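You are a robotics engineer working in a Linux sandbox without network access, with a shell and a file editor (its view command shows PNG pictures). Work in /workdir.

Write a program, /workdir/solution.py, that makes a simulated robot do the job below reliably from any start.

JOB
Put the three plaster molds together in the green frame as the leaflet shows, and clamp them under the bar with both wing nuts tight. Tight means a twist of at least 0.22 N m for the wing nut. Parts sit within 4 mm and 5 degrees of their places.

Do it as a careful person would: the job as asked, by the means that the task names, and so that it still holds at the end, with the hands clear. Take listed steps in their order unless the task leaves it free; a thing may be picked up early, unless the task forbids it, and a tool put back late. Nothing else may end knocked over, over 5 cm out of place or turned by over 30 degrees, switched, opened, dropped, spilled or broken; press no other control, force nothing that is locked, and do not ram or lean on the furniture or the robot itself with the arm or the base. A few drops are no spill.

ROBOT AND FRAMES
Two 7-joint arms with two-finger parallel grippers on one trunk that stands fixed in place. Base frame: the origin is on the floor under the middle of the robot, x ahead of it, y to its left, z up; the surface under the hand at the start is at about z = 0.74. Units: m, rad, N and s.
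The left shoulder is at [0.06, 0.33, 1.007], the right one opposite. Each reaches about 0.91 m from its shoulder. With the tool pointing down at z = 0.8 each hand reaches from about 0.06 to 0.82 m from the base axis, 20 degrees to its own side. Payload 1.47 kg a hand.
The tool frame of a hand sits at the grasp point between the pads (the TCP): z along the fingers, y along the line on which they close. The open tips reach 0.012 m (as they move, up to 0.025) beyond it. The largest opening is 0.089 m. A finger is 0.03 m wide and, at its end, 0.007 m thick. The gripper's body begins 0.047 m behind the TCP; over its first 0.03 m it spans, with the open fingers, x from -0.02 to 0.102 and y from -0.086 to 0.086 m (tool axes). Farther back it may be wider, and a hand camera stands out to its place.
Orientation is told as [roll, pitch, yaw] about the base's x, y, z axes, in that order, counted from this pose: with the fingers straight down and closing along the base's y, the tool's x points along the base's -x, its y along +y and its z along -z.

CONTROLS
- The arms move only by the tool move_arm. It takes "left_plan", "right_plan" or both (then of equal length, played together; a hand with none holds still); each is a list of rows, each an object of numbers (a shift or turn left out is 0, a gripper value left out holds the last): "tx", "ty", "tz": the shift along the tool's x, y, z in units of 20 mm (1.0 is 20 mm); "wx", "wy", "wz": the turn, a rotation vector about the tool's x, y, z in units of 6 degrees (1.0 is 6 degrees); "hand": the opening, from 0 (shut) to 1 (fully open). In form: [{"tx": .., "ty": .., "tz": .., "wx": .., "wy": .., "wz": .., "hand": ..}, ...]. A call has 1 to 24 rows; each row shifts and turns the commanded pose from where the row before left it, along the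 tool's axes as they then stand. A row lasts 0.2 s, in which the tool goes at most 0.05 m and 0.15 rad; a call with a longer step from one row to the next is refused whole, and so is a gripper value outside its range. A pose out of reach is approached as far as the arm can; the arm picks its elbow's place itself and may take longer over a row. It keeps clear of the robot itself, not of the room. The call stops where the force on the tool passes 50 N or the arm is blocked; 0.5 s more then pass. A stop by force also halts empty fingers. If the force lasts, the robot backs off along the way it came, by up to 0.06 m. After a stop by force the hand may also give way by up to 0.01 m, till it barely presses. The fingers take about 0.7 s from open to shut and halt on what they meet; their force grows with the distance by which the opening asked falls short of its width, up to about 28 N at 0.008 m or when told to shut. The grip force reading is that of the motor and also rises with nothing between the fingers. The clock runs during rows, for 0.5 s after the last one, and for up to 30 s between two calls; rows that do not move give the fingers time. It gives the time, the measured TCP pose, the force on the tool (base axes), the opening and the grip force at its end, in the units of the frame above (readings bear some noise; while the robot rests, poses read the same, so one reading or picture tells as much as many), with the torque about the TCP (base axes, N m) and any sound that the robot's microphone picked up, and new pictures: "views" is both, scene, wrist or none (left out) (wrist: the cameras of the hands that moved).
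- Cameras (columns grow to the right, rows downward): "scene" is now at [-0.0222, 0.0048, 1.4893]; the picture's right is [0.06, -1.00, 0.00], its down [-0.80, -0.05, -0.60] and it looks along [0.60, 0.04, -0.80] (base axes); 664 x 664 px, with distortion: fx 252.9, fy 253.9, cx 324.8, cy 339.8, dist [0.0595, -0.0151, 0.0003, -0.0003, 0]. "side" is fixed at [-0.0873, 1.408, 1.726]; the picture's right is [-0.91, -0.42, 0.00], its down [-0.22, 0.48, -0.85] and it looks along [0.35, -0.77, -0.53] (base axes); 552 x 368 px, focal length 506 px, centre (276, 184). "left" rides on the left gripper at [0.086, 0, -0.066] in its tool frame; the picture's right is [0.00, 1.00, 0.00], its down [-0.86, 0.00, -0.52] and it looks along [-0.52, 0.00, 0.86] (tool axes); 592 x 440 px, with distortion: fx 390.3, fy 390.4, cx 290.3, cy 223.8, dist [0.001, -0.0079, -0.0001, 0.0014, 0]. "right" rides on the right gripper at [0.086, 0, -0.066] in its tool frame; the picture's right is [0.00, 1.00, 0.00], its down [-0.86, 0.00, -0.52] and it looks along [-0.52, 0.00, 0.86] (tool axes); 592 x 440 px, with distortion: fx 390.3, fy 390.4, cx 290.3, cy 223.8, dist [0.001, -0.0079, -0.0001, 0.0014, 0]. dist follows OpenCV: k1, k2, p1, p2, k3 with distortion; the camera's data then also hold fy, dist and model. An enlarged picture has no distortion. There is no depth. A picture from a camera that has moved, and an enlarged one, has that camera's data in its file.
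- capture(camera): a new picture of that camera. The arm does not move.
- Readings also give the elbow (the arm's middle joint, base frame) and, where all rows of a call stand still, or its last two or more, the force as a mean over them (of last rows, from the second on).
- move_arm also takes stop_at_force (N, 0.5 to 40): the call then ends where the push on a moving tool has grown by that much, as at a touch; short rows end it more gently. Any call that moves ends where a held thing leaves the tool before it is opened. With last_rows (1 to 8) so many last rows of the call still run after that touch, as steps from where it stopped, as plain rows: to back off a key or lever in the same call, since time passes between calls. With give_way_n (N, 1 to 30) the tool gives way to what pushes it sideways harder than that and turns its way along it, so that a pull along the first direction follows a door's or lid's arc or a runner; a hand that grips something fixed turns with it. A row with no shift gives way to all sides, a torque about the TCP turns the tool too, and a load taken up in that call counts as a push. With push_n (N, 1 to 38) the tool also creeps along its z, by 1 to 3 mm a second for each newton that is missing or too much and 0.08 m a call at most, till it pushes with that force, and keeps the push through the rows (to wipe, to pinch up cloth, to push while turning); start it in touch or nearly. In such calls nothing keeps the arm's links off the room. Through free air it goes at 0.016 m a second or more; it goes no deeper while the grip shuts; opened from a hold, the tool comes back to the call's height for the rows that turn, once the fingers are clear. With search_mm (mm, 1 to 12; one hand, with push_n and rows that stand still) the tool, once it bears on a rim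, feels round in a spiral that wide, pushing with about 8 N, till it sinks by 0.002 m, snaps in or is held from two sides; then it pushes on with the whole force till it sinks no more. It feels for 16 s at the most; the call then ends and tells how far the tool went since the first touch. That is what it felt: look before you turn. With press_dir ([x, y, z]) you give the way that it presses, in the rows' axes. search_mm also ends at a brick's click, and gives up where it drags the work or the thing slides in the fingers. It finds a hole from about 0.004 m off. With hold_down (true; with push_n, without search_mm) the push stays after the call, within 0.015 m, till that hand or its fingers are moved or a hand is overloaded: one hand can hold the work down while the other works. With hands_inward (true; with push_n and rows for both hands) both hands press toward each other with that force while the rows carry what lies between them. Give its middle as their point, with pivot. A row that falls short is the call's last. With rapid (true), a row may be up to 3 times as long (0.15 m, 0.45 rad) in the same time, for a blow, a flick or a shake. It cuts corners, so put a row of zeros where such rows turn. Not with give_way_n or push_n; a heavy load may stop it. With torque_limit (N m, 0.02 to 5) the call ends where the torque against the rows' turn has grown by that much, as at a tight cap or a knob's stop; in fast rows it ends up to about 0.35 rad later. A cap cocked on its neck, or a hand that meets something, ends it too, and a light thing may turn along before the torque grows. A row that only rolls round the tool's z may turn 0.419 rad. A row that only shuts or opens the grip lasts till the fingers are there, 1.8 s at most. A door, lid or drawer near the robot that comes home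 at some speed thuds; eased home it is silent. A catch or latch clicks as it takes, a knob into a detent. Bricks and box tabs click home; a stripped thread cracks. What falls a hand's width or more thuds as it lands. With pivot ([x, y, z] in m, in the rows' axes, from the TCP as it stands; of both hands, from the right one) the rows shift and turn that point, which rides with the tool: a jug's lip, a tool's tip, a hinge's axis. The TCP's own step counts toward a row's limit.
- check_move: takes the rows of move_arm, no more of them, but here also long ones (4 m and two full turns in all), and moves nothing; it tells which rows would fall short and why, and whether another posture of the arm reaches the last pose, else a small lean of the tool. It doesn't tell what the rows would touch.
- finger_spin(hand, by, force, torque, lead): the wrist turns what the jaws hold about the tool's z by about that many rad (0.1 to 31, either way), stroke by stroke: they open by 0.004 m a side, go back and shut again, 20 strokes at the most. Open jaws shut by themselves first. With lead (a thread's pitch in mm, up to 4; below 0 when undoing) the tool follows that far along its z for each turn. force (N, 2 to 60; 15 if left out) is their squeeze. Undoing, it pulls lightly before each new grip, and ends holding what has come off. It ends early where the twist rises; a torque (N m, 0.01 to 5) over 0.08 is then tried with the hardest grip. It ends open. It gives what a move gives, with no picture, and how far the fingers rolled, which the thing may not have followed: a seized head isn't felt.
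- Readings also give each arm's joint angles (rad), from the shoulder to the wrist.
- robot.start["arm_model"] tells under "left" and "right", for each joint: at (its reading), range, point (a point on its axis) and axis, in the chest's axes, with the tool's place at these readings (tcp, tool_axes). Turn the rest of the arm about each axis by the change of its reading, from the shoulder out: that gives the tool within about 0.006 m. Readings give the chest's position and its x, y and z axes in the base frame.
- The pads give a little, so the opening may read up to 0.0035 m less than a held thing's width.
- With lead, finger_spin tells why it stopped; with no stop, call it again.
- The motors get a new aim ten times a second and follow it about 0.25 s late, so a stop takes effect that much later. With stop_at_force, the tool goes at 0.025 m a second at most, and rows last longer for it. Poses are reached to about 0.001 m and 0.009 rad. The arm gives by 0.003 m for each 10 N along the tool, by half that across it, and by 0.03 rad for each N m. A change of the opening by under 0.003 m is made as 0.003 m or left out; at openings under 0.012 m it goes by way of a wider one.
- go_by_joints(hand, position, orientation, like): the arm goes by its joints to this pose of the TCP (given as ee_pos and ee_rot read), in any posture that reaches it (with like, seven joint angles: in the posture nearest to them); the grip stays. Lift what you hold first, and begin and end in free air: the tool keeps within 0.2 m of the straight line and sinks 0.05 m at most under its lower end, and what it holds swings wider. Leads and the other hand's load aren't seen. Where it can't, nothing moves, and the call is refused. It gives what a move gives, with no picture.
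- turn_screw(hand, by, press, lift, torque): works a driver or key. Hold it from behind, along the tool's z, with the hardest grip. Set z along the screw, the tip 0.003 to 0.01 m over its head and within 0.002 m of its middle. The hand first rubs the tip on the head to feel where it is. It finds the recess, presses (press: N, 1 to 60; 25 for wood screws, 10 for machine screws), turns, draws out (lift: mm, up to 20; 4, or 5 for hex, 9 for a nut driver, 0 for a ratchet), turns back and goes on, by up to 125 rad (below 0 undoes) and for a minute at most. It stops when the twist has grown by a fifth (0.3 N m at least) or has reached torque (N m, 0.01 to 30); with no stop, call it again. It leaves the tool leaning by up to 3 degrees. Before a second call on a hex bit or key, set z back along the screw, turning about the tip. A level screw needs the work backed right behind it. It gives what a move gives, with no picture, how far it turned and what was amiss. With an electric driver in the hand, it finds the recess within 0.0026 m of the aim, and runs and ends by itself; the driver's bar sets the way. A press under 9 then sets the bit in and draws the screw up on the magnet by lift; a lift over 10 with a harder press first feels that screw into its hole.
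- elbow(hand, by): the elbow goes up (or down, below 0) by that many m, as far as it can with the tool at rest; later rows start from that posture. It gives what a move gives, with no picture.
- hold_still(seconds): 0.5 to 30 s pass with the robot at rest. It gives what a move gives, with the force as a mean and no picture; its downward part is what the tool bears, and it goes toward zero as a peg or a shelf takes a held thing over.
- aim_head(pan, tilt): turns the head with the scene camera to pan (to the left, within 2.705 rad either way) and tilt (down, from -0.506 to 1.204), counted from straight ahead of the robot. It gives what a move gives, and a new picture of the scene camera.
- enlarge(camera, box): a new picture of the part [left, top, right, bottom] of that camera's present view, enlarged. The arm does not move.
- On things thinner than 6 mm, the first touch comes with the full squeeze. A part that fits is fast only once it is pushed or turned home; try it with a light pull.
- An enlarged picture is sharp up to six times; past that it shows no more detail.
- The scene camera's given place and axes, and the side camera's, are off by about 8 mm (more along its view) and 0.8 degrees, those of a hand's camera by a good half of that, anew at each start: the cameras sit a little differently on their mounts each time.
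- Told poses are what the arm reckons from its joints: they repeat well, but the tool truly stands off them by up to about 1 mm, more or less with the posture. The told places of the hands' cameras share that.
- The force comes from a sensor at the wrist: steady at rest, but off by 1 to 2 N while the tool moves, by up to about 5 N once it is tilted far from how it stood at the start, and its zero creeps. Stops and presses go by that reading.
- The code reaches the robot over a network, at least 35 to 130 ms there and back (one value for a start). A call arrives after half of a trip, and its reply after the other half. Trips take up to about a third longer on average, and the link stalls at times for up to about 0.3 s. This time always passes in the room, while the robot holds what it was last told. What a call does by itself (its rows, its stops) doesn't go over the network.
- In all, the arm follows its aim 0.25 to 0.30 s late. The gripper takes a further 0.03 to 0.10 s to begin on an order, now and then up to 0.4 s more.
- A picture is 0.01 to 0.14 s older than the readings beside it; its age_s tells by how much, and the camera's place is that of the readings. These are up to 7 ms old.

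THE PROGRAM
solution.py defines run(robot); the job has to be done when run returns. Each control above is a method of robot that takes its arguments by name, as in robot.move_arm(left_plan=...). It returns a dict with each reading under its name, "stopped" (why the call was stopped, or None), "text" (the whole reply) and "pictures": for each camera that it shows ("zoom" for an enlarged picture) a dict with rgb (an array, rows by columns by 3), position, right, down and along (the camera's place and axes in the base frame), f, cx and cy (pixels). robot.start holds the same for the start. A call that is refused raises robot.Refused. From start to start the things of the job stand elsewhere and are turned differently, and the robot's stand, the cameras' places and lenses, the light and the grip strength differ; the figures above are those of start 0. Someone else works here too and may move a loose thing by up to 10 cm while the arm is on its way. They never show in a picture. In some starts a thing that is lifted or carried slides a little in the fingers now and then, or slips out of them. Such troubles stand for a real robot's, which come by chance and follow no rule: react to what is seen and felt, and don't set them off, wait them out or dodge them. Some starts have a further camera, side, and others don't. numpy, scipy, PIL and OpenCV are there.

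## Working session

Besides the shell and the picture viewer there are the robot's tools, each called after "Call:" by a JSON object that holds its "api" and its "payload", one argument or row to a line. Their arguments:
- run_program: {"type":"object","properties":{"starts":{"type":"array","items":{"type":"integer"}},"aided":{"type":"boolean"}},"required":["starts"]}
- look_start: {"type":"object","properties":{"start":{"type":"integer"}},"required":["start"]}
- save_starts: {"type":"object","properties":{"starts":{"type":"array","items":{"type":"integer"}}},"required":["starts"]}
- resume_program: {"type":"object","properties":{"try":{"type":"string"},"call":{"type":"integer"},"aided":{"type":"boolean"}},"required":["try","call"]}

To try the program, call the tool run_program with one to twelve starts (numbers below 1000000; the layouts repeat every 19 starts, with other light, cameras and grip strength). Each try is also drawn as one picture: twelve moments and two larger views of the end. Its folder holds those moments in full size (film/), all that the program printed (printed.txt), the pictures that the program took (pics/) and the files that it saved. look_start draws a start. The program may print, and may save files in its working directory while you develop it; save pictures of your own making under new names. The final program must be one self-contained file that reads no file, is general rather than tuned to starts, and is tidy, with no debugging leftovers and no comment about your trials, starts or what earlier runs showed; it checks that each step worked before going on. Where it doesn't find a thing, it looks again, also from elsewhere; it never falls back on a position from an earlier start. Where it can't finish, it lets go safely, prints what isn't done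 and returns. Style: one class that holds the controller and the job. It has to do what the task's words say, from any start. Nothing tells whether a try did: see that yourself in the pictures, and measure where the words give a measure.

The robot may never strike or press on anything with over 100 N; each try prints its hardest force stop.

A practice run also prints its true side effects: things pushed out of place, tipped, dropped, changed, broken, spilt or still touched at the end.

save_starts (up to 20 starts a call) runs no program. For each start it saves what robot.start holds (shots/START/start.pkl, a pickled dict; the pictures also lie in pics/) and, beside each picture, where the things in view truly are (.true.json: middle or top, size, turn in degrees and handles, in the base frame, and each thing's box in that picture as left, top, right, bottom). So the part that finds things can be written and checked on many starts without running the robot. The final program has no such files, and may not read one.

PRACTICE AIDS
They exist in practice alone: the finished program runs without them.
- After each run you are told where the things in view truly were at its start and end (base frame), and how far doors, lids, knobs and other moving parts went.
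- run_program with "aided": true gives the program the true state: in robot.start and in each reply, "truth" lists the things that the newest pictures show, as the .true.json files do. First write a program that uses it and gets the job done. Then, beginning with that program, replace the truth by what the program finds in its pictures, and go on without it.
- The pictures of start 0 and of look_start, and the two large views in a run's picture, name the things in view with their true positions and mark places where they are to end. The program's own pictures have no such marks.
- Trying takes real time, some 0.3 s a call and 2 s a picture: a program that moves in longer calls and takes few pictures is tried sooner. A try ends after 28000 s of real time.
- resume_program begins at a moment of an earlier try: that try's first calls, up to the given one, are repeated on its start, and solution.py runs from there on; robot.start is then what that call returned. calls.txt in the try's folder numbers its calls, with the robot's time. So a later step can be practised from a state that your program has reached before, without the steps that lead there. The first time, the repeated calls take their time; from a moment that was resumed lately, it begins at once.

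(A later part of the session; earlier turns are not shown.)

View /tmp/m2.png

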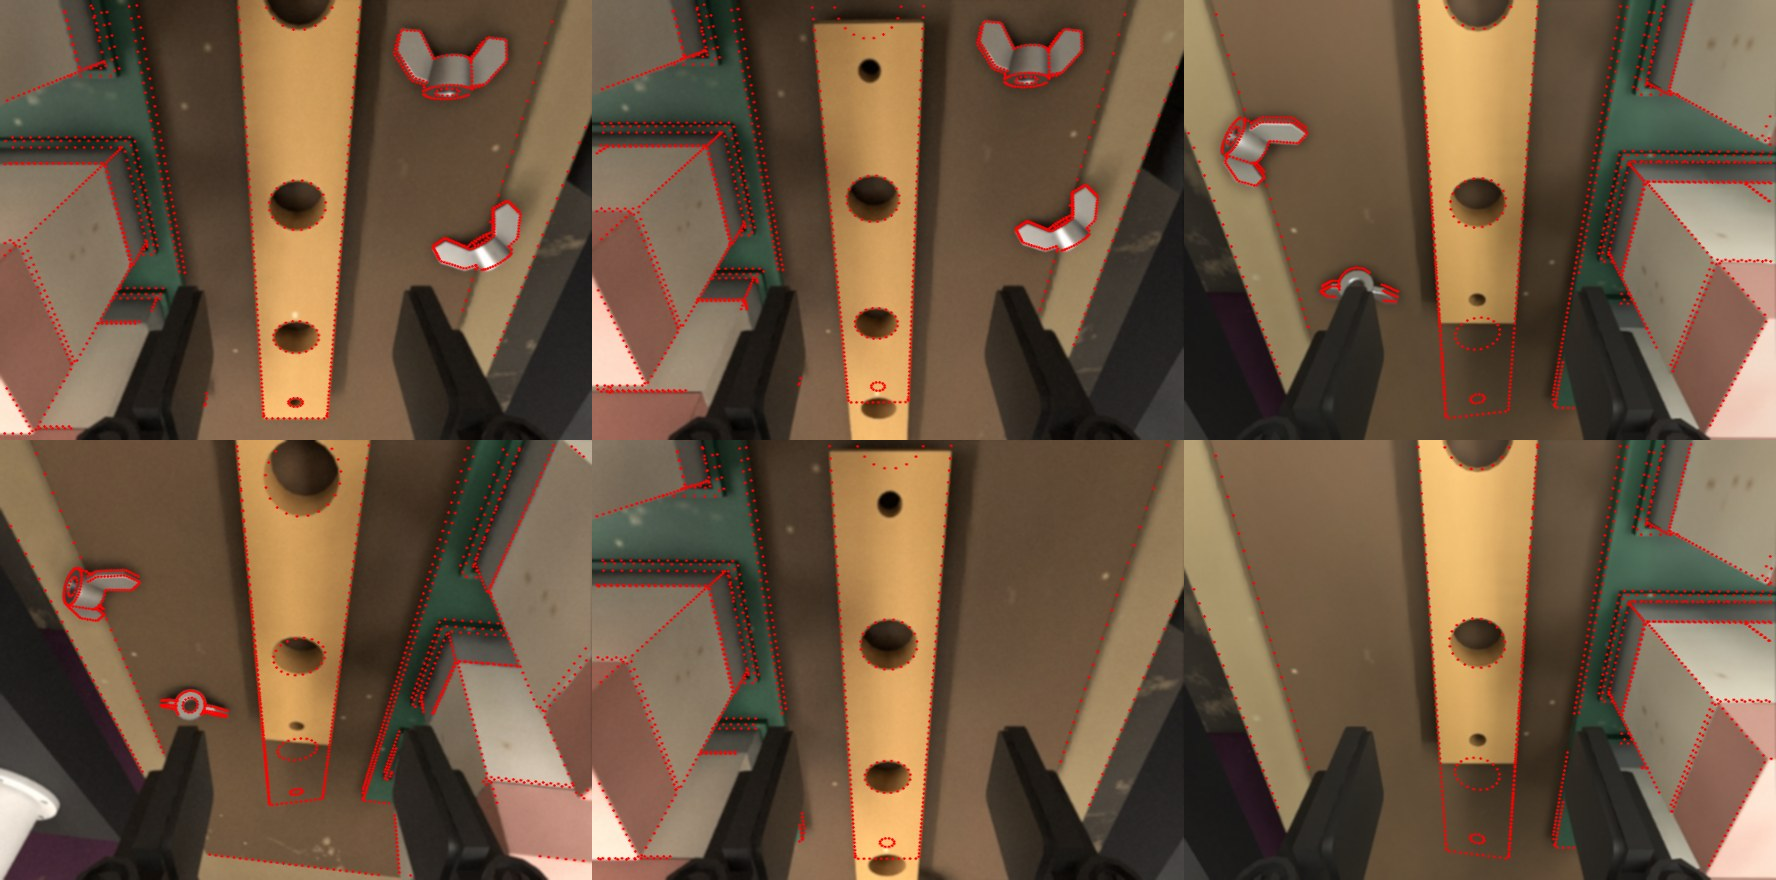

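```bash
cd /workdir/dev; sed -n 1,330p vis.py
```

```text
from geo import *
from parts import *
# ---------------------------------------------------------------- pictures

GAMMA = 2.2
SWELL = 0.5 * MM  # bright parts seem a little large, and so a little high
MAP = np.stack(np.meshgrid(np.arange(0.12, 0.95, 0.003), np.arange(-0.75, 0.75, 0.003), 0.0), -1)[:, :, 0]


def finger_tip(width):
    """How far the finger tips reach beyond the TCP at an opening."""
    return np.sqrt(0.055 ** 2 - (width / 2 - 0.00894) ** 2) - 0.03004


def fingers_shape(width):
    """The fingers in the tool's frame, a little larger than life."""
    inner, tip = width / 2 / MM - 1, finger_tip(width) / MM + 1.5
    solids = [block(-16.5, 16.5, s * inner, s * (inner + 10), tip - 43, tip) for s in (-1, 1)]
    solids += [np.r_[rect(-11, 11, s * inner, s * (inner + 15), tip - 10),
                     rect(-11, 11, s * inner, s * (inner + 22), tip - 60)] for s in (-1, 1)]
    return shape(solids, [])


def tints_of(image):
    """Maps (0 to 255) of the things' colours, judged against the wood of board and table."""
    light = np.log(image + 4)
    red, yellow, lit = light[..., 0] - light[..., 1], light[..., 1] - light[..., 2], light[..., 1]
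    wood = (red > 0.05) & (red < 0.4) & (yellow > 0.12) & (lit > 3.7)
    usual = [np.median(m[wood]) for m in (red, yellow, lit)] if wood.mean() > 0.05 else (0.22, 0.26, 4.6)
    red, yellow, lit = red - usual[0], yellow - usual[1], lit - usual[2]
    cool = np.clip((-0.06 - yellow) / 0.08, 0, 1) * (lit > -0.6)
    pink = np.clip((red - 0.45 * yellow - 0.04) / 0.06, 0, 1)
    white = np.clip((-0.02 - yellow) / 0.04, 0, 1) * np.clip((lit - 0.1) / 0.2, 0, 1)
    maps = {"green": (red < -0.27) & (yellow > -0.35), "pink": cool * pink,
            "pale": np.maximum(cool, white) * (1 - pink) * (red > -0.3),
            "yellow": (yellow > 0.1) & (lit > 0.1) & (red < 0.25), "orange": (red > 0.3) & (yellow > 0.1)}
    return {name: (255 * m).astype(np.uint8) for name, m in maps.items()}


def make_view(picture, hand=None, tool=None, width=0.0):
    """A picture without distortion, with its camera's told pose."""
    rgb, f = picture["rgb"], picture["f"]
    lens = np.array([[f, 0, picture["cx"]], [0, f, picture["cy"]], [0, 0, 1]])
    if picture.get("dist") is not None:
        true = lens * [[1, 1, 1], [1, picture["fy"] / f, 1], [1, 1, 1]]
        rgb = cv2.undistort(np.ascontiguousarray(rgb), true, np.array(picture["dist"]), None, lens)
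    axes = Rotation.from_matrix(np.c_[picture["right"], picture["down"], picture["along"]])
    told = pose(axes.as_matrix(), picture["position"])
    fingers = [Record(body=fingers_shape(width), pose=tool)] if hand else []
    image = cv2.GaussianBlur(rgb.astype(np.float32) ** GAMMA, (0, 0), 0.8) ** (1 / GAMMA)
    return Record(image=image, tints=tints_of(image), f=f, centre=lens[:2, 2] - 0.5, hand=hand,
                  size=np.array(rgb.shape[1::-1]), told=told, pose=told, fingers=fingers)


def reduced(view, by):
    """The view with so many times fewer pixels each way."""
    image = cv2.resize(view.image, None, fx=1 / by, fy=1 / by, interpolation=cv2.INTER_AREA)
    return Record(**dict(vars(view), image=image, f=view.f / by, centre=(view.centre + 0.5) / by - 0.5,
                         size=view.size // by))


def project(view, points):
    """Pixels of points (base frame), and whether they are within the picture."""
    local = (points - view.pose[:3, 3]) @ view.pose[:3, :3]
    pixels = view.f * local[..., :2] / np.maximum(local[..., 2:], 0.01) + view.centre
    within = (pixels > 4) & (pixels < view.size - 5)
    return pixels, (local[..., 2] > 0.01) & within[..., 0] & within[..., 1]


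def in_sight(view, points, blockers):
    """Which points are in the picture and hidden neither by the fingers nor by the blockers."""
    seen, eye = project(view, points)[1], view.pose[:3, 3]
    blockers = view.fingers + [item for item in blockers if item.kind != "board"]
    middles = np.array([item.pose[:3, 3] - eye for item in blockers]).reshape(-1, 3)
    misses = (middles ** 2).sum(1)[:, None] - (middles @ unit(points - eye).T) ** 2
    for item, miss in zip(blockers, misses):
        near = seen & (miss < item.body.radius ** 2)
        if near.any():
            back = inverse(item.pose)
            seen[near] = ~hidden(item.body, moved(back, points[near]), moved(back, eye))
    return seen


def edges_in(view, item, scene):
    """A thing's visible edge points: in the base frame, as pixels, their normals in the picture, and
    which are shaded."""
    points, tangents, shaded = seen_edges(item.body, moved(inverse(item.pose), view.pose[:3, 3]))
    points, tangents = moved(item.pose, points), tangents @ item.pose[:3, :3].T
    keep = in_sight(view, points, but(scene, item))
    keep &= np.abs((tangents * unit(points - view.pose[:3, 3])).sum(1)) < 0.93
    points, tangents = points[keep], tangents[keep]
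    pixels = project(view, points)[0]
    run = unit(project(view, points + 0.1 * MM * tangents)[0] - pixels)
    return points, pixels, np.c_[-run[:, 1], run[:, 0]], shaded[keep]


def sample(image, pixels):
    pixels = pixels.astype(np.float32)
    return cv2.remap(image, pixels[..., 0], pixels[..., 1], cv2.INTER_LINEAR, borderMode=cv2.BORDER_REPLICATE)


def edge_offsets(view, pixels, normals, shaded, reach):
    """For each point, how far along its normal the picture's likeliest edge lies, and its trust (0 to 1).
    With a long reach, the points first vote on a shift that they share."""
    steps = np.arange(-reach - 2, reach + 3)
    line = pixels[:, None] + steps[:, None] * normals[:, None]
    run = normals[:, None, ::-1] * (1, -1)
    profile = sum(sample(view.image, line + k * run) for k in (-1.5, 0, 1.5)) / 3
    contrast = np.linalg.norm(profile[:, 3:-1] - profile[:, 1:-3], axis=2) / 2
    light = profile ** GAMMA
    slope = np.linalg.norm(light[:, 2:] - light[:, :-2], axis=2)
    before, here, after = slope[:, :-2], slope[:, 1:-1], slope[:, 2:]
    offset = steps[2:-2] + 0.5 * (before - after) / np.minimum(before - 2 * here + after, -1e-6)
    trust = np.where((here > before) & (here >= after) & (contrast > 2.0), np.minimum(contrast / 8, 1), 0.0)
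    trust[shaded[:, None] & (profile[:, 3:-1, 1] > profile[:, 1:-3, 1])] = 0.0
    each, shared = np.arange(len(pixels)), 0.0
    if reach > 7:
        shifts = np.array([(u, v) for u in steps for v in steps if np.hypot(u, v) < reach])
        votes = cv2.GaussianBlur(trust * np.sqrt(contrast), (7, 1), 1.3)
        tally = votes[each, np.rint(shifts @ normals.T).astype(int) + reach].sum(1)
        shared = normals @ shifts[tally.argmax(), :, None]
    trust = trust / (1 + (3.5 * (offset - shared) / min(reach, 7)) ** 2)
    best = each, trust.argmax(1)
    return np.where(trust[best] > 0, offset[best], 0.0), trust[best]


# ---------------------------------------------------------------- fitting

def stiffness(sigmas, axes=np.eye(3)):
    """The weight of a guess whose errors along and about the axes are given in mm and degrees."""
    both = np.kron(np.eye(2), axes)
    return both @ np.diag((np.array(sigmas) * np.repeat([MM, np.pi / 180], 3)) ** -2) @ both.T


FLAT = stiffness([20, 20, 1, 0.1, 0.1, 5])
SLIDING = stiffness([30, 30, 0.01, 0.001, 0.001, 5])
RESTING = stiffness([4, 4, 2, 3, 3, 4])
LEVEL = stiffness([4, 4, 2, 0.001, 0.001, 5])
CLOSE_REACHES = (10, 8, 6, 5, 4, 3)


def adjust(views, loose, scene, reaches, sway=0.0, mounts=None):
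    """Moves the loose things, given as (thing, stiffness), until their edges lie on those of the
    pictures. Each camera may sway by about so many mm; given mounts are calibrated too."""
    guesses, sways = [item.pose for item, _ in loose], [np.eye(4)] * len(views)
    hands, bases = list(mounts or ()), [view.pose for view in views]
    size = 6 * (len(loose) + len(views) + len(hands))
    for reach in reaches:
        normal, pull = np.zeros((size, size)), np.zeros(size)
        for v, view in enumerate(views):
            cameras = [len(loose) + v] + ([len(loose) + len(views) + hands.index(view.hand)] if hands else [])
            for k, (item, _) in enumerate(loose):
                edges = [edges_in(view, part, scene) for part in [item] + item.riders]
                points, pixels, normals, shaded = (np.concatenate(column) for column in zip(*edges))
                if len(points) < 12:
                    continue
                offset, trust = edge_offsets(view, pixels, normals, shaded, reach)
                weight = 0.3 * trust ** 2
                local = moved(inverse(view.pose), points)
                push = view.f / local[:, 2:] * np.c_[normals, -(normals * local[:, :2]).sum(1) / local[:, 2]]
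                camera, push = -np.c_[push, np.cross(local, push)], push @ view.pose[:3, :3].T
                jacobian = np.c_[push, np.cross(points - item.pose[:3, 3], push), np.tile(camera, len(cameras))]
                at = np.add.outer(6 * np.array([k] + cameras), np.arange(6)).ravel()
                normal[np.ix_(at, at)] += jacobian.T @ (jacobian * weight[:, None])
                pull[at] += jacobian.T @ (weight * offset)
        priors = [(offset_of(item.pose, guess), stiff) for (item, stiff), guess in zip(loose, guesses)]
        priors += [(to_twist(s), stiffness(np.repeat([sway, sway / 8], 3) + 1e-4)) for s in sways]
        priors += [(to_twist(mounts[hand]), stiffness(np.repeat([7, 0.6], 3))) for hand in hands]
        for k, (offset, stiff) in enumerate(priors):
            normal[6 * k:6 * k + 6, 6 * k:6 * k + 6] += stiff
            pull[6 * k:6 * k + 6] -= stiff @ offset
        steps = iter(np.linalg.solve(normal, pull).reshape(-1, 6))
        for item, _ in loose:
            set_pose(item, nudged(item.pose, next(steps)))
        sways = [s @ from_twist(next(steps)) for s in sways]
        for hand in hands:
            mounts[hand] = mounts[hand] @ from_twist(next(steps))
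        for view, base, s in zip(views, bases, sways):
            view.pose = (view.told @ mounts[view.hand] if hands else base) @ s


def rate(views, item, scene):
    """How well the pictures bear a thing out: the shares of its edges and of its colour that
    they show, and the length of edge (m) that is in sight."""
    hits, colours, tint = [np.zeros(0)], [np.zeros(0)], KINDS[item.kind].tint
    for view in views:
        points, pixels, normals, shaded = edges_in(view, item, scene)
        if len(points) >= 12:
            slack = max(0.8, 0.6 * MM * view.f / np.linalg.norm(item.pose[:3, 3] - view.pose[:3, 3]))
            offset, trust = edge_offsets(view, pixels, normals, shaded, min(7, int(3 * slack) + 2))
            hits.append(np.minimum(3 * trust, 1) * np.exp(-0.5 * (offset / slack) ** 2))
            inward = pixels + 3 * unit(pixels.mean(0) - pixels)
            colours.append(sample(view.tints[tint], inward[None])[0] / 255 if tint else np.ones(1))
    hits, colours = np.concatenate(hits), np.concatenate(colours)
    return Record(edges=hits.sum() / (len(hits) + 1), colour=colours.sum() / (len(colours) + 1),
                  length=len(hits) * item.body.step)


def merit(item):
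    return (item.rating.edges - 0.3) * item.rating.length


def refined(views, kind, place, scene, stiff=stiffness([10, 10, 6, 8, 8, 8]), reaches=(9, 7, 6, 4, 3, 3)):
    """A thing fitted to the pictures from a rough pose, with its rating."""
    item = thing(kind, place)
    adjust(views, [(item, stiff)], scene, reaches)
    item.rating = rate(views, item, scene)
    return item


def slid(views, place, rise):
    """A pose raised along the line of sight, unless that is near level, so that it looks much the same."""
    sight = unit(sum(unit(place[:3, 3] - view.pose[:3, 3]) * (project(view, place[:3, 3])[1] + 0.01) for view in views))
    return shift(*rise * sight[:2] * sight[2] / max(sight[2] ** 2, 0.1), rise) @ place


def floor_gaps(body, place, scene):
    """How far each level that a thing may lie on, over the board or beside it, is over its bottom."""
    board = scene[1]
    beyond = (np.abs(moved(inverse(board.pose), place[:3, 3])) - board.body.high)[:2].max()
    levels = FLOORS if abs(beyond) < body.radius else FLOORS[:1] if beyond > 0 else FLOORS[1:]
    return levels - lowest(body, place)


def floor_gap(body, place, scene):
    return min(floor_gaps(body, place, scene), key=abs)


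def likeliest_rest(views, nut, scene):
    """A nut is too small to show its tilt well: it is tried on each of the rests that it is near."""
    best, least = nut.pose, rate(views, nut, scene).edges - 0.04
    for rest, spin in product(KINDS["nut"].rests, KINDS["nut"].spins):
        way = nut.pose @ inverse(rest @ spin)
        yaw = np.degrees(np.arctan2(way[1, 0] - way[0, 1], way[0, 0] + way[1, 1]))
        place = shift(*nut.pose[:3, 3]) @ turn("z", yaw) @ rest @ spin
        if apart(place, nut.pose)[1] < 40:
            place = slid(views, place, floor_gap(nut.body, place, scene))
            fit = refined(views, "nut", place, scene, LEVEL, (12, 9, 7, 5, 4, 3))
            if fit.rating.edges > least:
                best, least = fit.pose, fit.rating.edges
    return best


def settle(views, item, scene):
    """Levels a thing that seems nearly level, and sets it on the floor that it is near: heights are
    known better than they are seen."""
    upwards, others = item.pose[2, :3], but(scene, item)
    item.pose = slid(views, item.pose, max(0.0, floor_gaps(item.body, item.pose, scene)[0] - 0.002))
    if item.kind == "nut":
        item.pose = likeliest_rest(views, item, others)
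    elif np.abs(item.body.corners @ (upwards - np.rint(upwards))).max() < 1.7 * MM:
        item.pose = item.pose @ pose(Rotation.align_vectors([upwards], [np.rint(upwards)])[0].as_matrix())
        adjust(views, [(item, LEVEL)], others, (7, 5, 4, 3))
    gap = floor_gap(item.body, item.pose, scene)
    if -0.0045 < gap < 0.003:
        item.pose = slid(views, item.pose, gap)


# ---------------------------------------------------------------- searching

# Kinds of one colour and size, with their middle's height, their patch's radius and its least strength.
GROUPS = {("collar",): (0.013, 0.013, 0.35), ("foot", "half"): (0.023, 0.013, 0.35), ("nut",): (0.008, 0.008, 0.15)}


def outline_mask(view, items):
    mask = np.zeros(view.size[::-1], np.uint8)
    for item in items:
        for solid in item.body.solids:
            hull = cv2.convexHull(project(view, moved(item.pose, solid))[0].clip(-2000, 3000).astype(np.int32))
            cv2.fillConvexPoly(mask, hull, 1)
            cv2.polylines(mask, [hull], True, 1, 30 if item.body.radius > 0.3 else 6)
    return mask


def colour_map(views, tint, height, scene):
    """Over MAP at that height: the share of the views that show a colour clear of the scene's things."""
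    total = 0.0
    for view in views:
        clear = 1 - outline_mask(view, view.fingers + [item for item in scene if item.kind != "board"])
        layers = cv2.merge([clear * view.tints[tint], 255 * clear])
        pixels, inside = project(view, MAP + height * UP)
        total = total + sample(layers, pixels) * inside[..., None] / 255
    return total[..., 0] / (total[..., 1] + 0.3)


def edge_fields(view, middle, scale, half):
    """Around a pixel, rescaled: for each of 8 directions, how near (0 to 100) an edge runs that way."""
    warp = np.c_[scale * np.eye(2), half - scale * middle]
    image = cv2.GaussianBlur(view.image, (0, 0), 0.6 / scale) if scale < 0.6 else view.image
    patch = cv2.warpAffine(image, warp, (2 * half, 2 * half), borderMode=cv2.BORDER_REPLICATE)
    dx, dy = cv2.Sobel(patch, cv2.CV_32F, 1, 0), cv2.Sobel(patch, cv2.CV_32F, 0, 1)
    gain = 4 * max(1.0, scale)
    edges = cv2.Canny((gain * dx).astype(np.int16), (gain * dy).astype(np.int16), 60, 120, L2gradient=True)
    way = np.arctan2(2 * (dx * dy).sum(2), (dx * dx - dy * dy).sum(2)) * 4 / np.pi
    gaps = [cv2.distanceTransform(((edges == 0) | (np.abs((way - k + 4) % 8 - 4) > 0.9)).astype(np.uint8),
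                                  cv2.DIST_L2, 3) for k in range(8)]
    return (100 / (1 + np.minimum(gaps, 99) ** 2 / 5)).astype(np.uint8)


def search(views, kind, spot, rotations, span, floors, scene):
    """For each rotation the best place of a thing near a spot, by its edges; best first."""
    body = KINDS[kind].body
    grain = 0.3 * MM + body.radius / 65
    steps = np.arange(-span, span + grain, 1.5 * grain)
    shifts = np.stack(np.meshgrid(steps, steps, np.array(floors) - floors[0]), -1).reshape(-1, 3)
    trials = [thing(kind, set_on(body, rotation, *spot[:2], floors[0])) for rotation in rotations]
    scores, centre = np.zeros((len(trials), len(shifts))), trials[0].pose[:3, 3]
    for view in views:
        middle = project(view, centre)[0]
        scale = moved(inverse(view.pose), centre)[2] / view.f / grain
        slides = np.rint(scale * (project(view, centre + shifts)[0] - middle)).astype(int)
        wide, half = np.abs(slides).max(), int(1.4 * body.radius / grain)
        windows = sliding_window_view(edge_fields(view, middle, scale, half + wide), (2 * wide + 1,) * 2, (1, 2))
        for k, trial in enumerate(trials):
            _, pixels, normals, _ = edges_in(view, trial, scene)
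            at = np.rint(scale * (pixels - middle) + half).astype(int).clip(0, 2 * half - 1)
            way = np.rint(np.arctan2(normals[:, 1], normals[:, 0]) * 8 / np.pi).astype(int) % 8
            total = windows[way[::2], at[::2, 1], at[::2, 0]].sum(0, dtype=np.uint16)
            scores[k] += total[slides[:, 1] + wide, slides[:, 0] + wide] / 50 - 0.4 * len(at)
    return [shift(*shifts[scores[k].argmax()]) @ trials[k].pose for k in np.argsort(-scores.max(1), kind="stable")]


def attitudes(kind, stage):
    """The rotations to try: first upright, then on the other faces, then leaning on something, then any."""
    known = KINDS[kind]
    leans = [turn("z", -a) @ turn("x", 16) @ turn("z", a) for a in range(0, 360 // len(known.spins), 45)]
    rests = (known.rests[:known.usual], known.rests[known.usual:],
             [lean @ rest for lean in leans for rest in known.rests[:known.usual]],
             [turn("xy", (a, b)) for a in range(0, 360, 30) for b in (-60, -30, 0, 30, 60)])[stage]
    step = np.degrees(4 * MM / known.body.radius + 0.04) * (1 + (stage > 2))
```

```bash
cd /workdir/dev; sed -n 330,630p vis.py
```

```text
    step = np.degrees(4 * MM / known.body.radius + 0.04) * (1 + (stage > 2))
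    return [turn("z", yaw) @ rest for rest in rests
            for yaw in np.arange(0, 360 / len(known.spins) if abs(rest[2, 2]) > 0.999 else 360, step)]


def alike(kind, a, b, distance, degrees):
    """Whether two poses of a thing look the same, within so much."""
    return any((np.array(apart(a @ spin, b)) < (distance, degrees)).all() for spin in KINDS[kind].spins)


def distinct(kind, places, count, degrees):
    """The first so many of the places that differ in attitude."""
    kept = []
    for place in places:
        if len(kept) < count and not any(alike(kind, place, other, 1.0, degrees) for other in kept):
            kept.append(place)
    return kept


def is_convincing(item, least):
    return item.rating.edges > least and item.rating.colour > 0.35 and item.rating.length > 6 * item.body.radius


def right_way_round(views, item, scene):
    """A half turned end for end has nearly the same edges: the best of its four ways."""
    flips = [turn(axis, 180) for axis in "xyz"] if item.kind == "half" else []
    return max([item] + [refined(views, "half", item.pose @ flip, scene) for flip in flips], key=merit)


def recognise(views, kinds, spot, floor, scene, span=0.03):
    """The thing on a floor near a spot that the pictures bear out best, or None if they don't show the spot."""
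    views = [view for view in views if in_sight(view, spot[None], scene)[0]]
    views = sorted(views, key=lambda view: np.linalg.norm(project(view, spot)[0] - view.centre + (0, 40)))[:5]
    floors = floor + np.array([-0.012, -0.006, 0.0])
    found = []
    for stage in range(0 if not views else 3 if "nut" in kinds else 4):
        for kind in kinds:
            places = search(views[:3], kind, spot, attitudes(kind, stage), span, floors, scene)
            found += [refined(views, kind, place, scene) for place in distinct(kind, places, 3, 25)]
        if max(found, key=merit).rating.edges > 0.68:
            break
    return right_way_round(views, max(found, key=merit), scene) if found else None


def strongest(votes, blur, tried):
    """The place and strength of the strongest patch in a colour map, away from the spots tried."""
    votes = cv2.GaussianBlur(votes, (0, 0), blur / 0.003)
    for spot in tried:
        votes[np.linalg.norm(MAP[..., :2] - spot[:2], axis=2) < 0.035] = 0.0
    at = np.unravel_index(votes.argmax(), votes.shape)
    return MAP[at], votes[at]


def lacking(scene, kinds):
    return [kind for kind in kinds if sum(item.kind == kind for item in scene) < KINDS[kind].count]


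def next_spot(views, kinds, floor, area, known, tried):
    """The untried spot on a floor where the colour of some kinds shows most, clear of the known things;
    None if it shows only faintly."""
    height, blur, faint = GROUPS[kinds]
    spot, strength = strongest(colour_map(views, KINDS[kinds[0]].tint, floor + height, known) * area, blur, tried)
    return spot + (floor + height) * UP if strength > faint else None


def find_parts(views, scene, allowed):
    """Adds to the scene the lacking small parts that the pictures show on the allowed part of MAP:
    first the plain ones, then doubtful ones, then those on other things."""
    over_frame = (np.abs(moved(inverse(scene[0].pose), MAP)[..., :2]) < (0.18, 0.07)).all(2)
    passes = [(0.62, False, BOARD, allowed), (0.48, False, BOARD, allowed), (0.55, True, BOARD, allowed)]
    passes += [(0.58, True, floor, allowed & over_frame) for floor in FLOORS[3:]]
    for (least, on_others, floor, area), kinds in product(passes, GROUPS):
        tried, tint = [], KINDS[kinds[0]].tint
        while lacking(scene, kinds) and len(tried) < (4 if floor == BOARD else 2):
            known = [item for item in scene if not on_others or KINDS[item.kind].tint == tint]
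            spot = next_spot(views, kinds, floor, area, known, tried)
            if spot is None:
                break
            item = recognise(views, lacking(scene, kinds), spot, floor, scene)
            if item and is_convincing(item, least) and is_vacant(item, scene):
                settle(views, item, scene)
                scene.append(item)
            else:
                tried.append(spot)


def is_vacant(item, scene):
    """Whether no known thing lies where a new one is thought to be."""
    core = moved(item.pose, 0.6 * item.body.corners)
    return not any(apart(item.pose, other.pose)[0] < 0.015
                   or (clearance(other.body, moved(inverse(other.pose), core))
                       < (0.015 if other.kind == "leaflet" else 0)).mean() > 0.2
                   for other in scene if other.kind != "board")


def find_large(views, kind, spot, yaws, span, scene, floor=BOARD):
    """A large thing that stands upright near a spot, turned by one of the yaws."""
    views = [view for view in views if in_sight(view, spot[None], [])[0]]
    views.sort(key=lambda view: np.linalg.norm(project(view, spot)[0] - view.centre))
    rotations = [turn("z", yaw) for yaw in yaws]
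    for part in (1, 0.4, 0.2):
        place = search(views[:4], kind, spot, rotations, part * span, [floor], scene)[0]
        spot = place[:3, 3]
    return thing(kind, place)


def patch_of(views, tint, scene):
    """The cells of MAP in the strongest large patch of a colour; None if there is none."""
    votes = colour_map(views, tint, 0.765, scene)
    spot, strength = strongest(votes, 0.03, [])
    patches = cv2.connectedComponents((cv2.GaussianBlur(votes, (0, 0), 3) > 0.35).astype(np.uint8))[1]
    near = (np.linalg.norm(MAP - spot, axis=2) < 0.03) & (patches > 0)
    return MAP[patches == np.bincount(patches[near]).argmax()] if strength > 0.2 and near.any() else None


def find_by_colour(views, kind, scene):
    """The frame or the bar, from the patch of its colour; None if there is none."""
    cells = patch_of(views, KINDS[kind].tint, scene)
    if cells is None:
        return None
    axis = np.linalg.svd(cells - cells.mean(0), full_matrices=False)[2][0]
    yaw = np.degrees(np.arctan2(axis[1], axis[0])) % 180 - 180
    return find_large(views, kind, cells.mean(0) + 0.765 * UP, yaw + np.arange(-8, 9, 2), 0.06, scene)


def find_leaflet(views, frame):
    """The leaflet behind the frame, from its white lower margin."""
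    pale = colour_map(views, "pale", TABLE, []).astype(np.float32)
    strip = np.mgrid[-240:241:6, -15:16:6, :1].reshape(3, -1).T * MM
    weights = np.where((np.abs(strip[:, 0]) < 0.213) & (strip[:, 1] > 0), 1.0, -1.0)
    spots = moved(frame.pose, np.mgrid[-180:181:6, 90:320:4, -11:-10].reshape(3, -1).T * MM)
    places = []
    for yaw in heading(frame.pose) + np.arange(-30, 31, 1.5):
        cells = (spots[:, None] + moved(turn("z", yaw), strip) - MAP[0, 0])[..., :2] / 0.003
        scores = sample(pale, cells) @ weights
        places.append((scores.max(), shift(*spots[scores.argmax()]) @ turn("z", yaw)))
    return thing("leaflet", max(places, key=lambda place: place[0])[1])


def find_setting(views, overview, mounts):
    """Calibrates the hands' cameras, and gives frame, board, leaflet and bar; nothing without the frame."""
    frame = find_by_colour(views, "frame", [])
    if frame is None:
        return []
    leaflet, yaws = find_leaflet(views, frame), heading(frame.pose) + np.arange(-10, 11, 2)
    bar = find_by_colour(views, "bar", [frame, leaflet])
    scene = [frame, leaflet] + [bar] * (bar is not None)
    adjust(views, [(item, FLAT) for item in but(scene, leaflet)], scene, (20, 16, 12, 10, 7, 5, 4), 0.5, mounts)
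    adjust(views, [(leaflet, SLIDING)], scene, (12, 10, 7, 5))
    boards = [find_large(some, "board", frame.pose[:3, 3], yaws, 0.15, scene, TABLE) for some in ([overview], views)]
    for board in boards:
        adjust(views, [(board, SLIDING)], scene, (24, 24, 16, 16, 10, 7, 5))
    return [frame, max(boards, key=lambda board: rate(views, board, scene).edges)] + scene[1:]


def find_rag(views):
    """The orange rag as an obstacle, in a list that is empty if there is none."""
    cells = patch_of(views, "orange", [])
    if cells is None:
        return []
    middle = cells.mean(0)
    solid = np.r_[cells - middle, 0.7 * (cells - middle) + 0.08 * UP] / MM
    return [Record(body=shape([solid[ConvexHull(solid).vertices]], []), pose=shift(*middle + TABLE * UP))]


def open_ground(scene):
    """The part of MAP where parts may lie: on the table around the board, but not at the leaflet."""
    by_board, by_leaflet = (moved(inverse(item.pose), MAP) for item in scene[1:3])
    on_table = (np.abs(by_board[..., 0]) < 0.58) & (by_board[..., 1] > -0.2)
    return on_table & ((np.abs(by_leaflet[..., 0]) > 0.24) | (by_leaflet[..., 1] < -0.03))


def refit(views, item, scene):
    """The fit of a known thing to views from afar; a loose block that fits poorly may have tipped over."""
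    others = but(scene, item)
    fit = refined(views, item.kind, item.pose, others, RESTING)
    if item.kind == "nut":
        return refined(views, "nut", likeliest_rest(views, fit, others), others, LEVEL, (3,))
    if item.kind != "bar" and item.slot is None and 0.4 < fit.rating.edges < 0.62:
        other = recognise(views, [item.kind], fit.pose[:3, 3], BOARD, others, 0.02)
        if other and is_convincing(other, 0.62) and is_vacant(other, others):
            return other
    return fit


def follow_thing(view, item, scene, stiff, nudges=()):
    """The best fit of a thing to a close view, from its pose and, if need be, from the nudged ones."""
    fits, others = [], but(scene, item)
    for guess in [item.pose] + [nudge @ item.pose for nudge in nudges]:
        rough = thing(item.kind, guess)
        adjust([reduced(view, 3)], [(rough, stiff)], others, (12, 9, 6, 4))
        fits += [refined([view], item.kind, place, others, stiff, CLOSE_REACHES) for place in (guess, rough.pose)]
        if max(fits, key=merit).rating.edges > 0.8:
            break
    return max(fits, key=merit)


def follow_held(view, item, scene, tool, width, play):
    """The fit of a thing in the fingers, where it may slide and swing, and wobble by some degrees. Shut
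    fingers hide too much of a nut for a wide search. A change in height is trusted only if it is clear,
    a rise the least; a nut is too small to show one."""
    if width < 0.006:
        fit = refined([view], item.kind, item.pose, but(scene, item),
                      stiffness([3, 1, 1, play, 4, play], tool[:3, :3]), CLOSE_REACHES)
    else:
        tips = tool @ shift(z=finger_tip(width) - 0.008)
        slips = [tips @ slip @ inverse(tips) for slip in (shift(z=0.008), turn("y", 14), turn("y", -14))]
        fit = follow_thing(view, item, scene, stiffness([5, 1, 5, play, 8, play], tool[:3, :3]), slips)
    rise = fit.pose[2, 3] - item.pose[2, 3] - SWELL
    fit.dz = rise + SWELL  #DBG
    doubt = 1.0 if item.kind == "nut" else np.exp(-(rise / MM / (3.5 if rise > 0 else 1.6)) ** 2)
    fit.pose = slid([view], fit.pose, -SWELL - doubt * rise)
    return fit


def tippings(item):
    """The ways in which a block may have tipped, with one side on a rim."""
    base = item.pose @ shift(z=item.body.low[2])
    return [base @ shift(z=0.002) @ turn(axis, angle) @ inverse(base) for axis in "xy" for angle in (-7, 7)]


def follow_resting(view, item, scene):
    """The fit of a thing at rest; a nut may have tipped over."""
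    others = but(scene, item)
    fit = follow_thing(view, item, scene, RESTING, tippings(item) if item.kind != "nut" else ())
    if item.kind == "nut":
        fit = refined([view], "nut", likeliest_rest([view], fit, others), others, LEVEL, (3,))
        floor = lowest(item.body, item.pose) + floor_gap(item.body, item.pose, scene)
        if fit.rating.edges < 0.68:
            other = recognise([view], ["nut"], item.pose[:3, 3], max(floor, BOARD), others, 0.02)
            better = other and is_convincing(other, fit.rating.edges + 0.04) and is_vacant(other, others)
            fit = other if better else fit
    z = fit.pose[2, 3]  #DBG
    settle([view], fit, others)
    fit.dz = z - fit.pose[2, 3]  #DBG
    return fit


def fit_askew(views, nut, scene):
    """The fit of a nut to close views from several sides, whichever way it leans."""
    turns = [from_twist(np.r_[0, 0, 0, np.radians(angles)]) for angles in product(range(-45, 46, 15), repeat=3)
             if np.linalg.norm(angles) < 50]
    floors, others = lowest(nut.body, nut.pose) + np.arange(-8, 9) * MM, but(scene, nut)
    rotations = [way @ pose(nut.pose[:3, :3]) for way in turns]
    found = search(views, "nut", nut.pose[:3, 3], rotations, 0.008, floors, others)
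    fits = [thing("nut", place) for place in distinct("nut", found, 8, 18)]
    for fit in fits:
        swayed = [Record(**vars(view)) for view in views]
        adjust(swayed, [(fit, stiffness([5, 5, 5, 12, 12, 12]))], others, (9, 7, 6, 5, 4, 3, 3), 0.5)
        fit.rating = rate(swayed, fit, others)
    return max(fits, key=merit)


def follow_level(view, nut, scene):
    """The fit of a nut whose height and tilt are known."""
    fit = follow_thing(view, nut, scene, LEVEL)
    fit.dz = fit.pose[2, 3] - nut.pose[2, 3]  #DBG
    fit.pose = slid([view], fit.pose, nut.pose[2, 3] - fit.pose[2, 3])
    return fit


def follow_neighbour(view, item, scene):
    """Fits a resting thing anew if the view shows it well; gives whether it may still be there."""
    if rate([view], item, scene).length < 6 * item.body.radius:
        return True
    fit = refined([view], item.kind, item.pose, but(scene, item), stiffness([2, 2, 2, 1.5, 1.5, 3]))
    if fit.rating.edges < 0.55 and item.slot is not None:
        LOG("  neighbour first", show(fit))  #DBG
        fit = max(fit, follow_thing(view, item, scene, RESTING, tippings(item)), key=merit)
    if fit.rating.edges > 0.55:
        item.pose = fit.pose
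        settle([view], item, scene)
    if fit.rating.edges < 0.45: LOG("  neighbour", show(fit))  #DBG
    return fit.rating.edges > 0.33


def frame_share(views, frame, scene):
    """The share of the edges of the frame and its riders that the views bear out, and the length in sight."""
    ratings = [rate(views, item, scene) for item in [frame] + frame.riders]
    length = sum(rating.length for rating in ratings)
    return sum(rating.edges * rating.length for rating in ratings) / (length + MM), length


def follow_frame(views, frame, scene, anchor):
    """Fits the frame and its riders anew, the nearer to the anchor the better; gives their share."""
    fits = []
    for x, y in ((0, 0), (2.5, 0), (-2.5, 0), (0, 2.5), (0, -2.5)):
        set_pose(frame, anchor @ shift(x * MM, y * MM))
        reaches = (7, 5, 4, 3) if x or y else (9, 5, 4, 3)
        adjust(views, [(frame, stiffness([2, 2, 0.01, 0.001, 0.001, 0.3]))], scene, reaches)
        fits.append((frame_share(views, frame, scene)[0] - (apart(frame.pose, anchor)[0] / 0.01) ** 2, frame.pose))
        if fits[-1][0] > 0.65:
            break
    set_pose(frame, max(fits, key=lambda fit: fit[0])[1])
    LOG("  frame", round(fits[0][0], 2), round(frame_share(views, frame, scene)[0], 2), show(frame))  #DBG
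    return frame_share(views, frame, scene)[0]
```

```bash
cd /workdir/runs/038_start108; head -3 calls.txt | cut -c1-300; grep -n "stopped" calls.txt | awk -F: '$1>255' | cut -c1-330 | tail -12; cd ..; for d in 03[3-8]_*; do [ -f $d/log.txt ] && grep -H "stop stopped in row [12] " $d/log.txt; done | cut -c1-170 | head -70
```

```text
1 1.4 s move_arm
2 6.8 s move_arm
3 8.6 s move_arm
037_start109/log.txt:  stop stopped in row 1 (left hand): force [-1.8 -1.3  1.7] [ 0.34 -0.17  0.18]
037_start109/log.txt:  stop stopped in row 1 (left hand): force [ 0.  -0.2 -0.3] [ 0.02 -0.01  0.01]
037_start109/log.txt:  stop stopped in row 1 (left hand): force [-0.2 -0.2 -0.5] [ 0.02 -0.04  0.01]
037_start109/log.txt:  stop stopped in row 1 (left hand): force [-0.1 -0.2 -0.9] [ 0.02 -0.04  0.01]
037_start109/log.txt:  stop stopped in row 1 (left hand): force [-0.2 -0.3 -0.2] [ 0.03 -0.05  0.02]
037_start109/log.txt:  stop stopped in row 1 (left hand): force [-0.5 -0.5 -0.6] [ 0.03 -0.1   0.04]
037_start109/log.txt:  stop stopped in row 1 (left hand): force [-0.1 -0.1 -0.4] [-0.01 -0.03  0.  ]
037_start109/log.txt:  stop stopped in row 1 (left hand): force [-0.2  0.  -0.2] [-0.01 -0.04  0.  ]
037_start109/log.txt:  stop stopped in row 1 (right hand): force [ 0.8 -0.9 -0.9] [0.1  0.1  0.07]
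038_start108/log.txt:  stop stopped in row 2 (right hand): force [-0.6 -0.3  0.5] [ 0.02 -0.04  0.02]
038_start108/log.txt:  stop stopped in row 1 (left hand): force [-0.6  0.8  0.5] [-0.09 -0.1   0.04]
```

```bash
cd /workdir/runs/038_start108; awk '$2>565 && $2<600' calls.txt | tr '\n' ';'; echo; awk '$2>785 && $2<824' calls.txt| tr '\n' ';'; echo; cd /workdir/dev; cat plan.py | sed -n 1,200p
```

```text
251 566.5 s move_arm;252 568.6 s move_arm;253 568.6 s capture;254 570.1 s move_arm;255 575.6 s move_arm;256 578.0 s move_arm;257 583.5 s move_arm;258 585.6 s move_arm;259 585.7 s capture;260 589.9 s move_arm;261 592.2 s move_arm;262 594.2 s move_arm;263 596.3 s move_arm;264 596.3 s capture;265 597.9 s move_arm;
345 787.8 s move_arm;346 787.8 s capture;347 800.1 s move_arm;348 804.5 s move_arm;349 810.0 s move_arm;350 812.0 s move_arm;351 812.1 s capture;352 813.7 s move_arm;353 817.1 s move_arm;354 818.2 s move_arm;355 820.2 s move_arm;356 822.4 s move_arm;357 822.5 s capture;
from geo import *
from parts import *
from vis import *
from kin import *
# ---------------------------------------------------------------- room to move

ORIGIN, CELLS = np.array([0.0, -0.8, TABLE]), (1100, 1600)
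GAP = 3 * MM


def skin(low, high, step):
    """Points on the faces of the frustum between two rects."""
    counts = (np.ptp(np.r_[low, high], axis=0) / step).astype(int) + 2
    grid = np.stack(np.meshgrid(*[np.linspace(0, 1, n) for n in counts]), -1).reshape(-1, 3)
    grid = grid[(grid % 1 == 0).any(1)]
    first, last = (loop[0] + grid * (loop[2] - loop[0]) for loop in (low, high))
    return first + grid[:, 2:] * (last - first)


@lru_cache(maxsize=None)
def hand_skin(width, gap=GAP):
    """Points on a hand, in the tool's frame, whose fingers move between a width and a gap beyond it."""
    inner, outer, tip = width / 2 / MM, (width / 2 + gap) / MM, finger_tip(width) / MM
    pad = ((12.5, 7, 0), (15, 7, 3), (15, 7, 40))
    link = ((9, 7, 7), (9, 12.5, 10), (10, 12.5, 47), (10, 31, 64), (10, 41, 84), (10, 41, 100))
    patches = []
    for side in (-1, 1):
        for profile, step in ((pad, 4.5), (link, 8)):
            cuts = [rect(-x, x, side * inner, side * (outer + y), tip - back) for x, y, back in profile]
            patches += [skin(a, b, step) for a, b in zip(cuts, cuts[1:])]
    for low, high, step in ((rect(-25, 25, -53, 53, -47), rect(-35, 35, -53, 53, -150), 11),
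                            (rect(30, 110, -27, 27, -46), rect(30, 114, -27, 27, -102), 11),
                            (rect(-59, -30, -19, 19, -88), rect(-59, -30, -19, 19, -132), 11),
                            (plate(90, 90, -150), plate(100, 100, -300), 22)):
        patches.append(skin(low, high, step))
    return (np.vstack(patches) * MM).astype(np.float32)


def relief(scene):
    """The heights of the things' tops (mm over the table) on a grid of 1 mm."""
    top = np.zeros(CELLS, np.uint8)
    for item in scene:
        for solid in item.body.solids:
            corners = (moved(item.pose, solid) - ORIGIN) / MM
            low = corners.min(0)[:2].astype(int).clip(0, CELLS)
            high = (corners.max(0)[:2].astype(int) + 2).clip(0, CELLS)
            patch = top[low[0]:high[0], low[1]:high[1]]
            x, y = np.ogrid[low[0]:high[0], low[1]:high[1]]
            roof = np.full(patch.shape, min(corners[:, 2].max(), 254))
            for a, b, c, d in np.unique(ConvexHull(corners).equations.round(4), axis=0):
                if c > -0.2:
                    roof = np.minimum(roof, (0.5 * np.hypot(a, b) - a * x - b * y - d) / max(c, 1e-3))
            outline = cv2.convexHull(np.rint(corners[:, 1::-1] - low[::-1]).astype(np.int32))
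            if patch.size:
                inside = cv2.fillConvexPoly(np.zeros_like(patch), outline, 1)
                np.maximum(patch, inside * np.rint(roof.clip(0)).astype(np.uint8), out=patch)
    return top


def make_site(scene, misses=()):
    """The relief of a scene, bare and widened by several margins, and the tool poses that failed in it."""
    top = relief(scene)
    tight, easy = (cv2.dilate(top, cv2.getStructuringElement(cv2.MORPH_ELLIPSE, (n, n))) for n in (5, 13))
    wide, far = (cv2.dilate(top, np.ones((n, n), np.uint8)) for n in (37, 111))
    return Record(top=top, tight=tight, easy=easy, wide=wide, far=far, misses=misses)


def depth_in(top, points):
    """How far the deepest of each set of points (axes before points) lies under a relief."""
    x, y = (((points[..., k, :] - ORIGIN[k]) / MM + 0.5).astype(np.int32).clip(0, CELLS[k] - 1) for k in (0, 1))
    return (top[x, y] * np.float32(MM) - points[..., 2, :]).max(-1) + TABLE


def lies_by_a_step(site, item):
    """Whether the ground under a thing, or right beside it, is uneven."""
    under = moved(item.pose, 1.15 * item.body.points) * (1, 1, 0)
    return np.ptp(depth_in(site.top, under[..., None])) > 2 * MM


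def carried(poses, points):
    poses = np.asarray(poses, np.float32)
    return poses[..., :3, :3] @ points.T.astype(np.float32) + poses[..., :3, 3:]


def backed_off(tools, distance):
    """Tool poses moved as nearly upwards as they can be along their pads."""
    across, out = tools[..., :3, 1], tools.copy()
    out[..., :3, 3] += distance * unit(UP - across * across[..., 2:])
    return out


def arched(top, margin, poses, points):
    """The poses, raised to a smooth arch that keeps the points a margin over a relief."""
    z = poses[:, 2, 3] + (depth_in(top, carried(poses, points)) + margin).clip(0)
    z = np.maximum(z, np.minimum(np.maximum(np.r_[z[1:], 0], np.r_[0, z[:-1]]), z + 0.03))
    for _ in range(len(z) ** 2):
        z[1:-1] = np.maximum(z[1:-1], (z[:-2] + z[2:]) / 2)
    return np.array([shift(z=height - place[2, 3]) @ place for height, place in zip(z, poses)])


def passage(top, margin, chain, joints, start, goal, points):
    """The poses that lead the hand's points from start to goal, a margin over a relief."""
    level = np.array(route(chain, joints, start, goal, min(0.03, 5 * margin)))
    for _ in range(3):
        level[:, :2, 3] = within_reach(chain, arched(top, margin, level, points))[:, :2, 3]
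    arch = arched(top, margin, level, points)
    marks = [start, arch[0], *arch, arch[-1], goal]
    return [step for a, b in zip(marks, marks[1:]) for step in glide(a, b, swing=0.145)]


# ---------------------------------------------------------------- grasps

def grasp_pose(axis, side, angle, anchor, across, past, width):
    """The tool's pose in a thing's frame. It closes along an axis, comes at an angle about it, and has
    its tips so far (mm) across and past an anchor."""
    closing = side * np.eye(3)[axis]
    ahead = Rotation.from_rotvec(np.radians(angle) * np.eye(3)[axis]).apply(-np.eye(3)[1 if axis == 2 else 2])
    tips = pose(np.c_[np.cross(closing, ahead), closing, ahead], np.multiply(anchor, MM))
    return tips @ shift(across * MM, 0, past * MM - finger_tip(width))


def block_grasps(size, axes):
    """Grasps of a block (mm) along the axes, given with their costs; small or lopsided holds cost more."""
    grasps, half = [], np.array(size) / 2
    pad = np.stack(np.meshgrid(np.arange(-14, 15, 2), 0, np.arange(-39, 0, 2)), -1).reshape(-1, 3)
    for (axis, extra), side, angle, across, past in product(axes.items(), (1, -1), range(0, 360, 15),
                                                             (0, 10, -10, 20, -20), (4, 0, -5, -11, -18)):
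        width = size[axis] * MM
        tool = grasp_pose(axis, side, angle, (0, 0, 0), across, past, width)
        touch = moved(tool, pad * MM + finger_tip(width) * UP) / MM
        touch = touch[(np.abs(touch) < half).all(1)]
        if len(touch) > 45 and half @ np.abs(tool[:3, 2]) + past < 44:
            weak = 2.5 * max(0, 1 - len(touch) / 110) + (np.linalg.norm(touch.mean(0)) / 25) ** 2
            grasps.append(Record(tool=tool, width=width, cost=extra + weak, final=True, rough=False))
    return grasps


def nut_grasps():
    """A nut is screwed on by the faces of its wings, and turned over by their tips."""
    grasps = [Record(tool=grasp_pose(1, side, 0, (0, 0, 0), 0, -2.5, 0.0033), width=0.0033, cost=0.0, final=True,
                     rough=False) for side in (1, -1)]
    bites = [*product((0, 5, -5, 9, -9), (5, 8)), (9, 3.5), (-9, 3.5)]
    for side, angle, (across, past) in product((1, -1), range(0, 360, 5), bites):
        grasps.append(Record(tool=grasp_pose(0, side, angle, (0, 0, 2.4), across, past, 0.046), width=0.046,
                             cost=(across / 12) ** 2 + (8 - past) / 5, final=False, rough=False))
    return grasps


def hung_straight(seat, grasp):
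    """A nut's seat in the fingers, with its base where it is but turned as the grasp would have it."""
    base = KINDS["nut"].body.low * UP
    return shift(*moved(seat, base) - moved(inverse(grasp), base)) @ inverse(grasp)


def bearing(item):
    """The pose that a thing's grasps go by: a nut that has rolled on to one wing is taken as if level."""
    roll = (np.degrees(np.arctan2(*item.pose[2, :2])) + 90) % 180 - 90
    rolled = item.kind == "nut" and abs(item.pose[2, 2]) < 0.5 and abs(roll) < 16
    return item.pose @ turn("z", -roll) if rolled else item.pose


def bite(points, slack=0.0):
    """Where the pads meet a thing, whose points are given from the middle of the finger tips; None if they miss."""
    points = points[(np.abs(points[:, 0]) < 0.012 + slack) & (points[:, 2] < slack - MM)]
    return points[[points[:, 1].argmin(), points[:, 1].argmax()]] if len(points) > 20 else None


def plumb_pinches(site, nut):
    """Plumb pinches of a nut, as deep as there is room for, as (tool pose, width, cost). They cost more
    where the pads don't meet it face to face, meet a slope with their edges, or hold only its top."""
    facets = [solid[facet] for solid in nut.body.solids for facet in ConvexHull(solid).simplices]
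    points = moved(nut.pose, along_lines(facets, MM)[0])
    for yaw, across in product(range(0, 360, 15), np.arange(-16, 17, 4) * MM):
        tips = shift(*nut.pose[:2, 3], lowest(nut.body, nut.pose) + MM) @ turn("z", yaw) @ TOOL_DOWN @ shift(across)
        for _ in range(3):
            ends = bite(moved(inverse(tips), points))
            if ends is None:
                break
            width = round(ends[1, 1] - ends[0, 1], 3)
            tool = tips @ shift(0, ends[:, 1].mean(), -finger_tip(width))
            depth = depth_in(site.tight, carried(tool, hand_skin(width)))
            if depth > -0.9 * MM:
                tips = shift(z=depth + MM) @ tips
                continue
            skew = np.linalg.norm((ends[1] - ends[0])[::2]) / max(width, MM)
            slope = np.abs(bite(moved(inverse(tips), points), 0.004) - ends)[:, 1].max() / 0.004
            shallow = max(0.0, (tips[2, 3] - nut.pose[2, 3]) / 0.002 + 1)
            if width > 0.008 and skew < 0.8 and slope < 1.6:
                yield tool, width, 4 + 10 * skew + 3 * slope + 2 * shallow
            break


def pinches(site, nut):
    """Grasps for a nut that lies askew, as at the board's edge: shallow ones by its wings' tips, and plumb ones."""
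    grasps = [(nut.pose @ grasp_pose(0, side, angle, (0, 0, 2.4), across, 2, 0.046), 0.046, 3.5 + (across / 12) ** 2)
              for side, angle, across in product((1, -1), range(0, 360, 10), (0, 6, -6, 10, -10))]
    return [Record(tool=inverse(bearing(nut)) @ tool, width=width, cost=cost, final=False, rough=True)
            for tool, width, cost in grasps + list(plumb_pinches(site, nut))]
```

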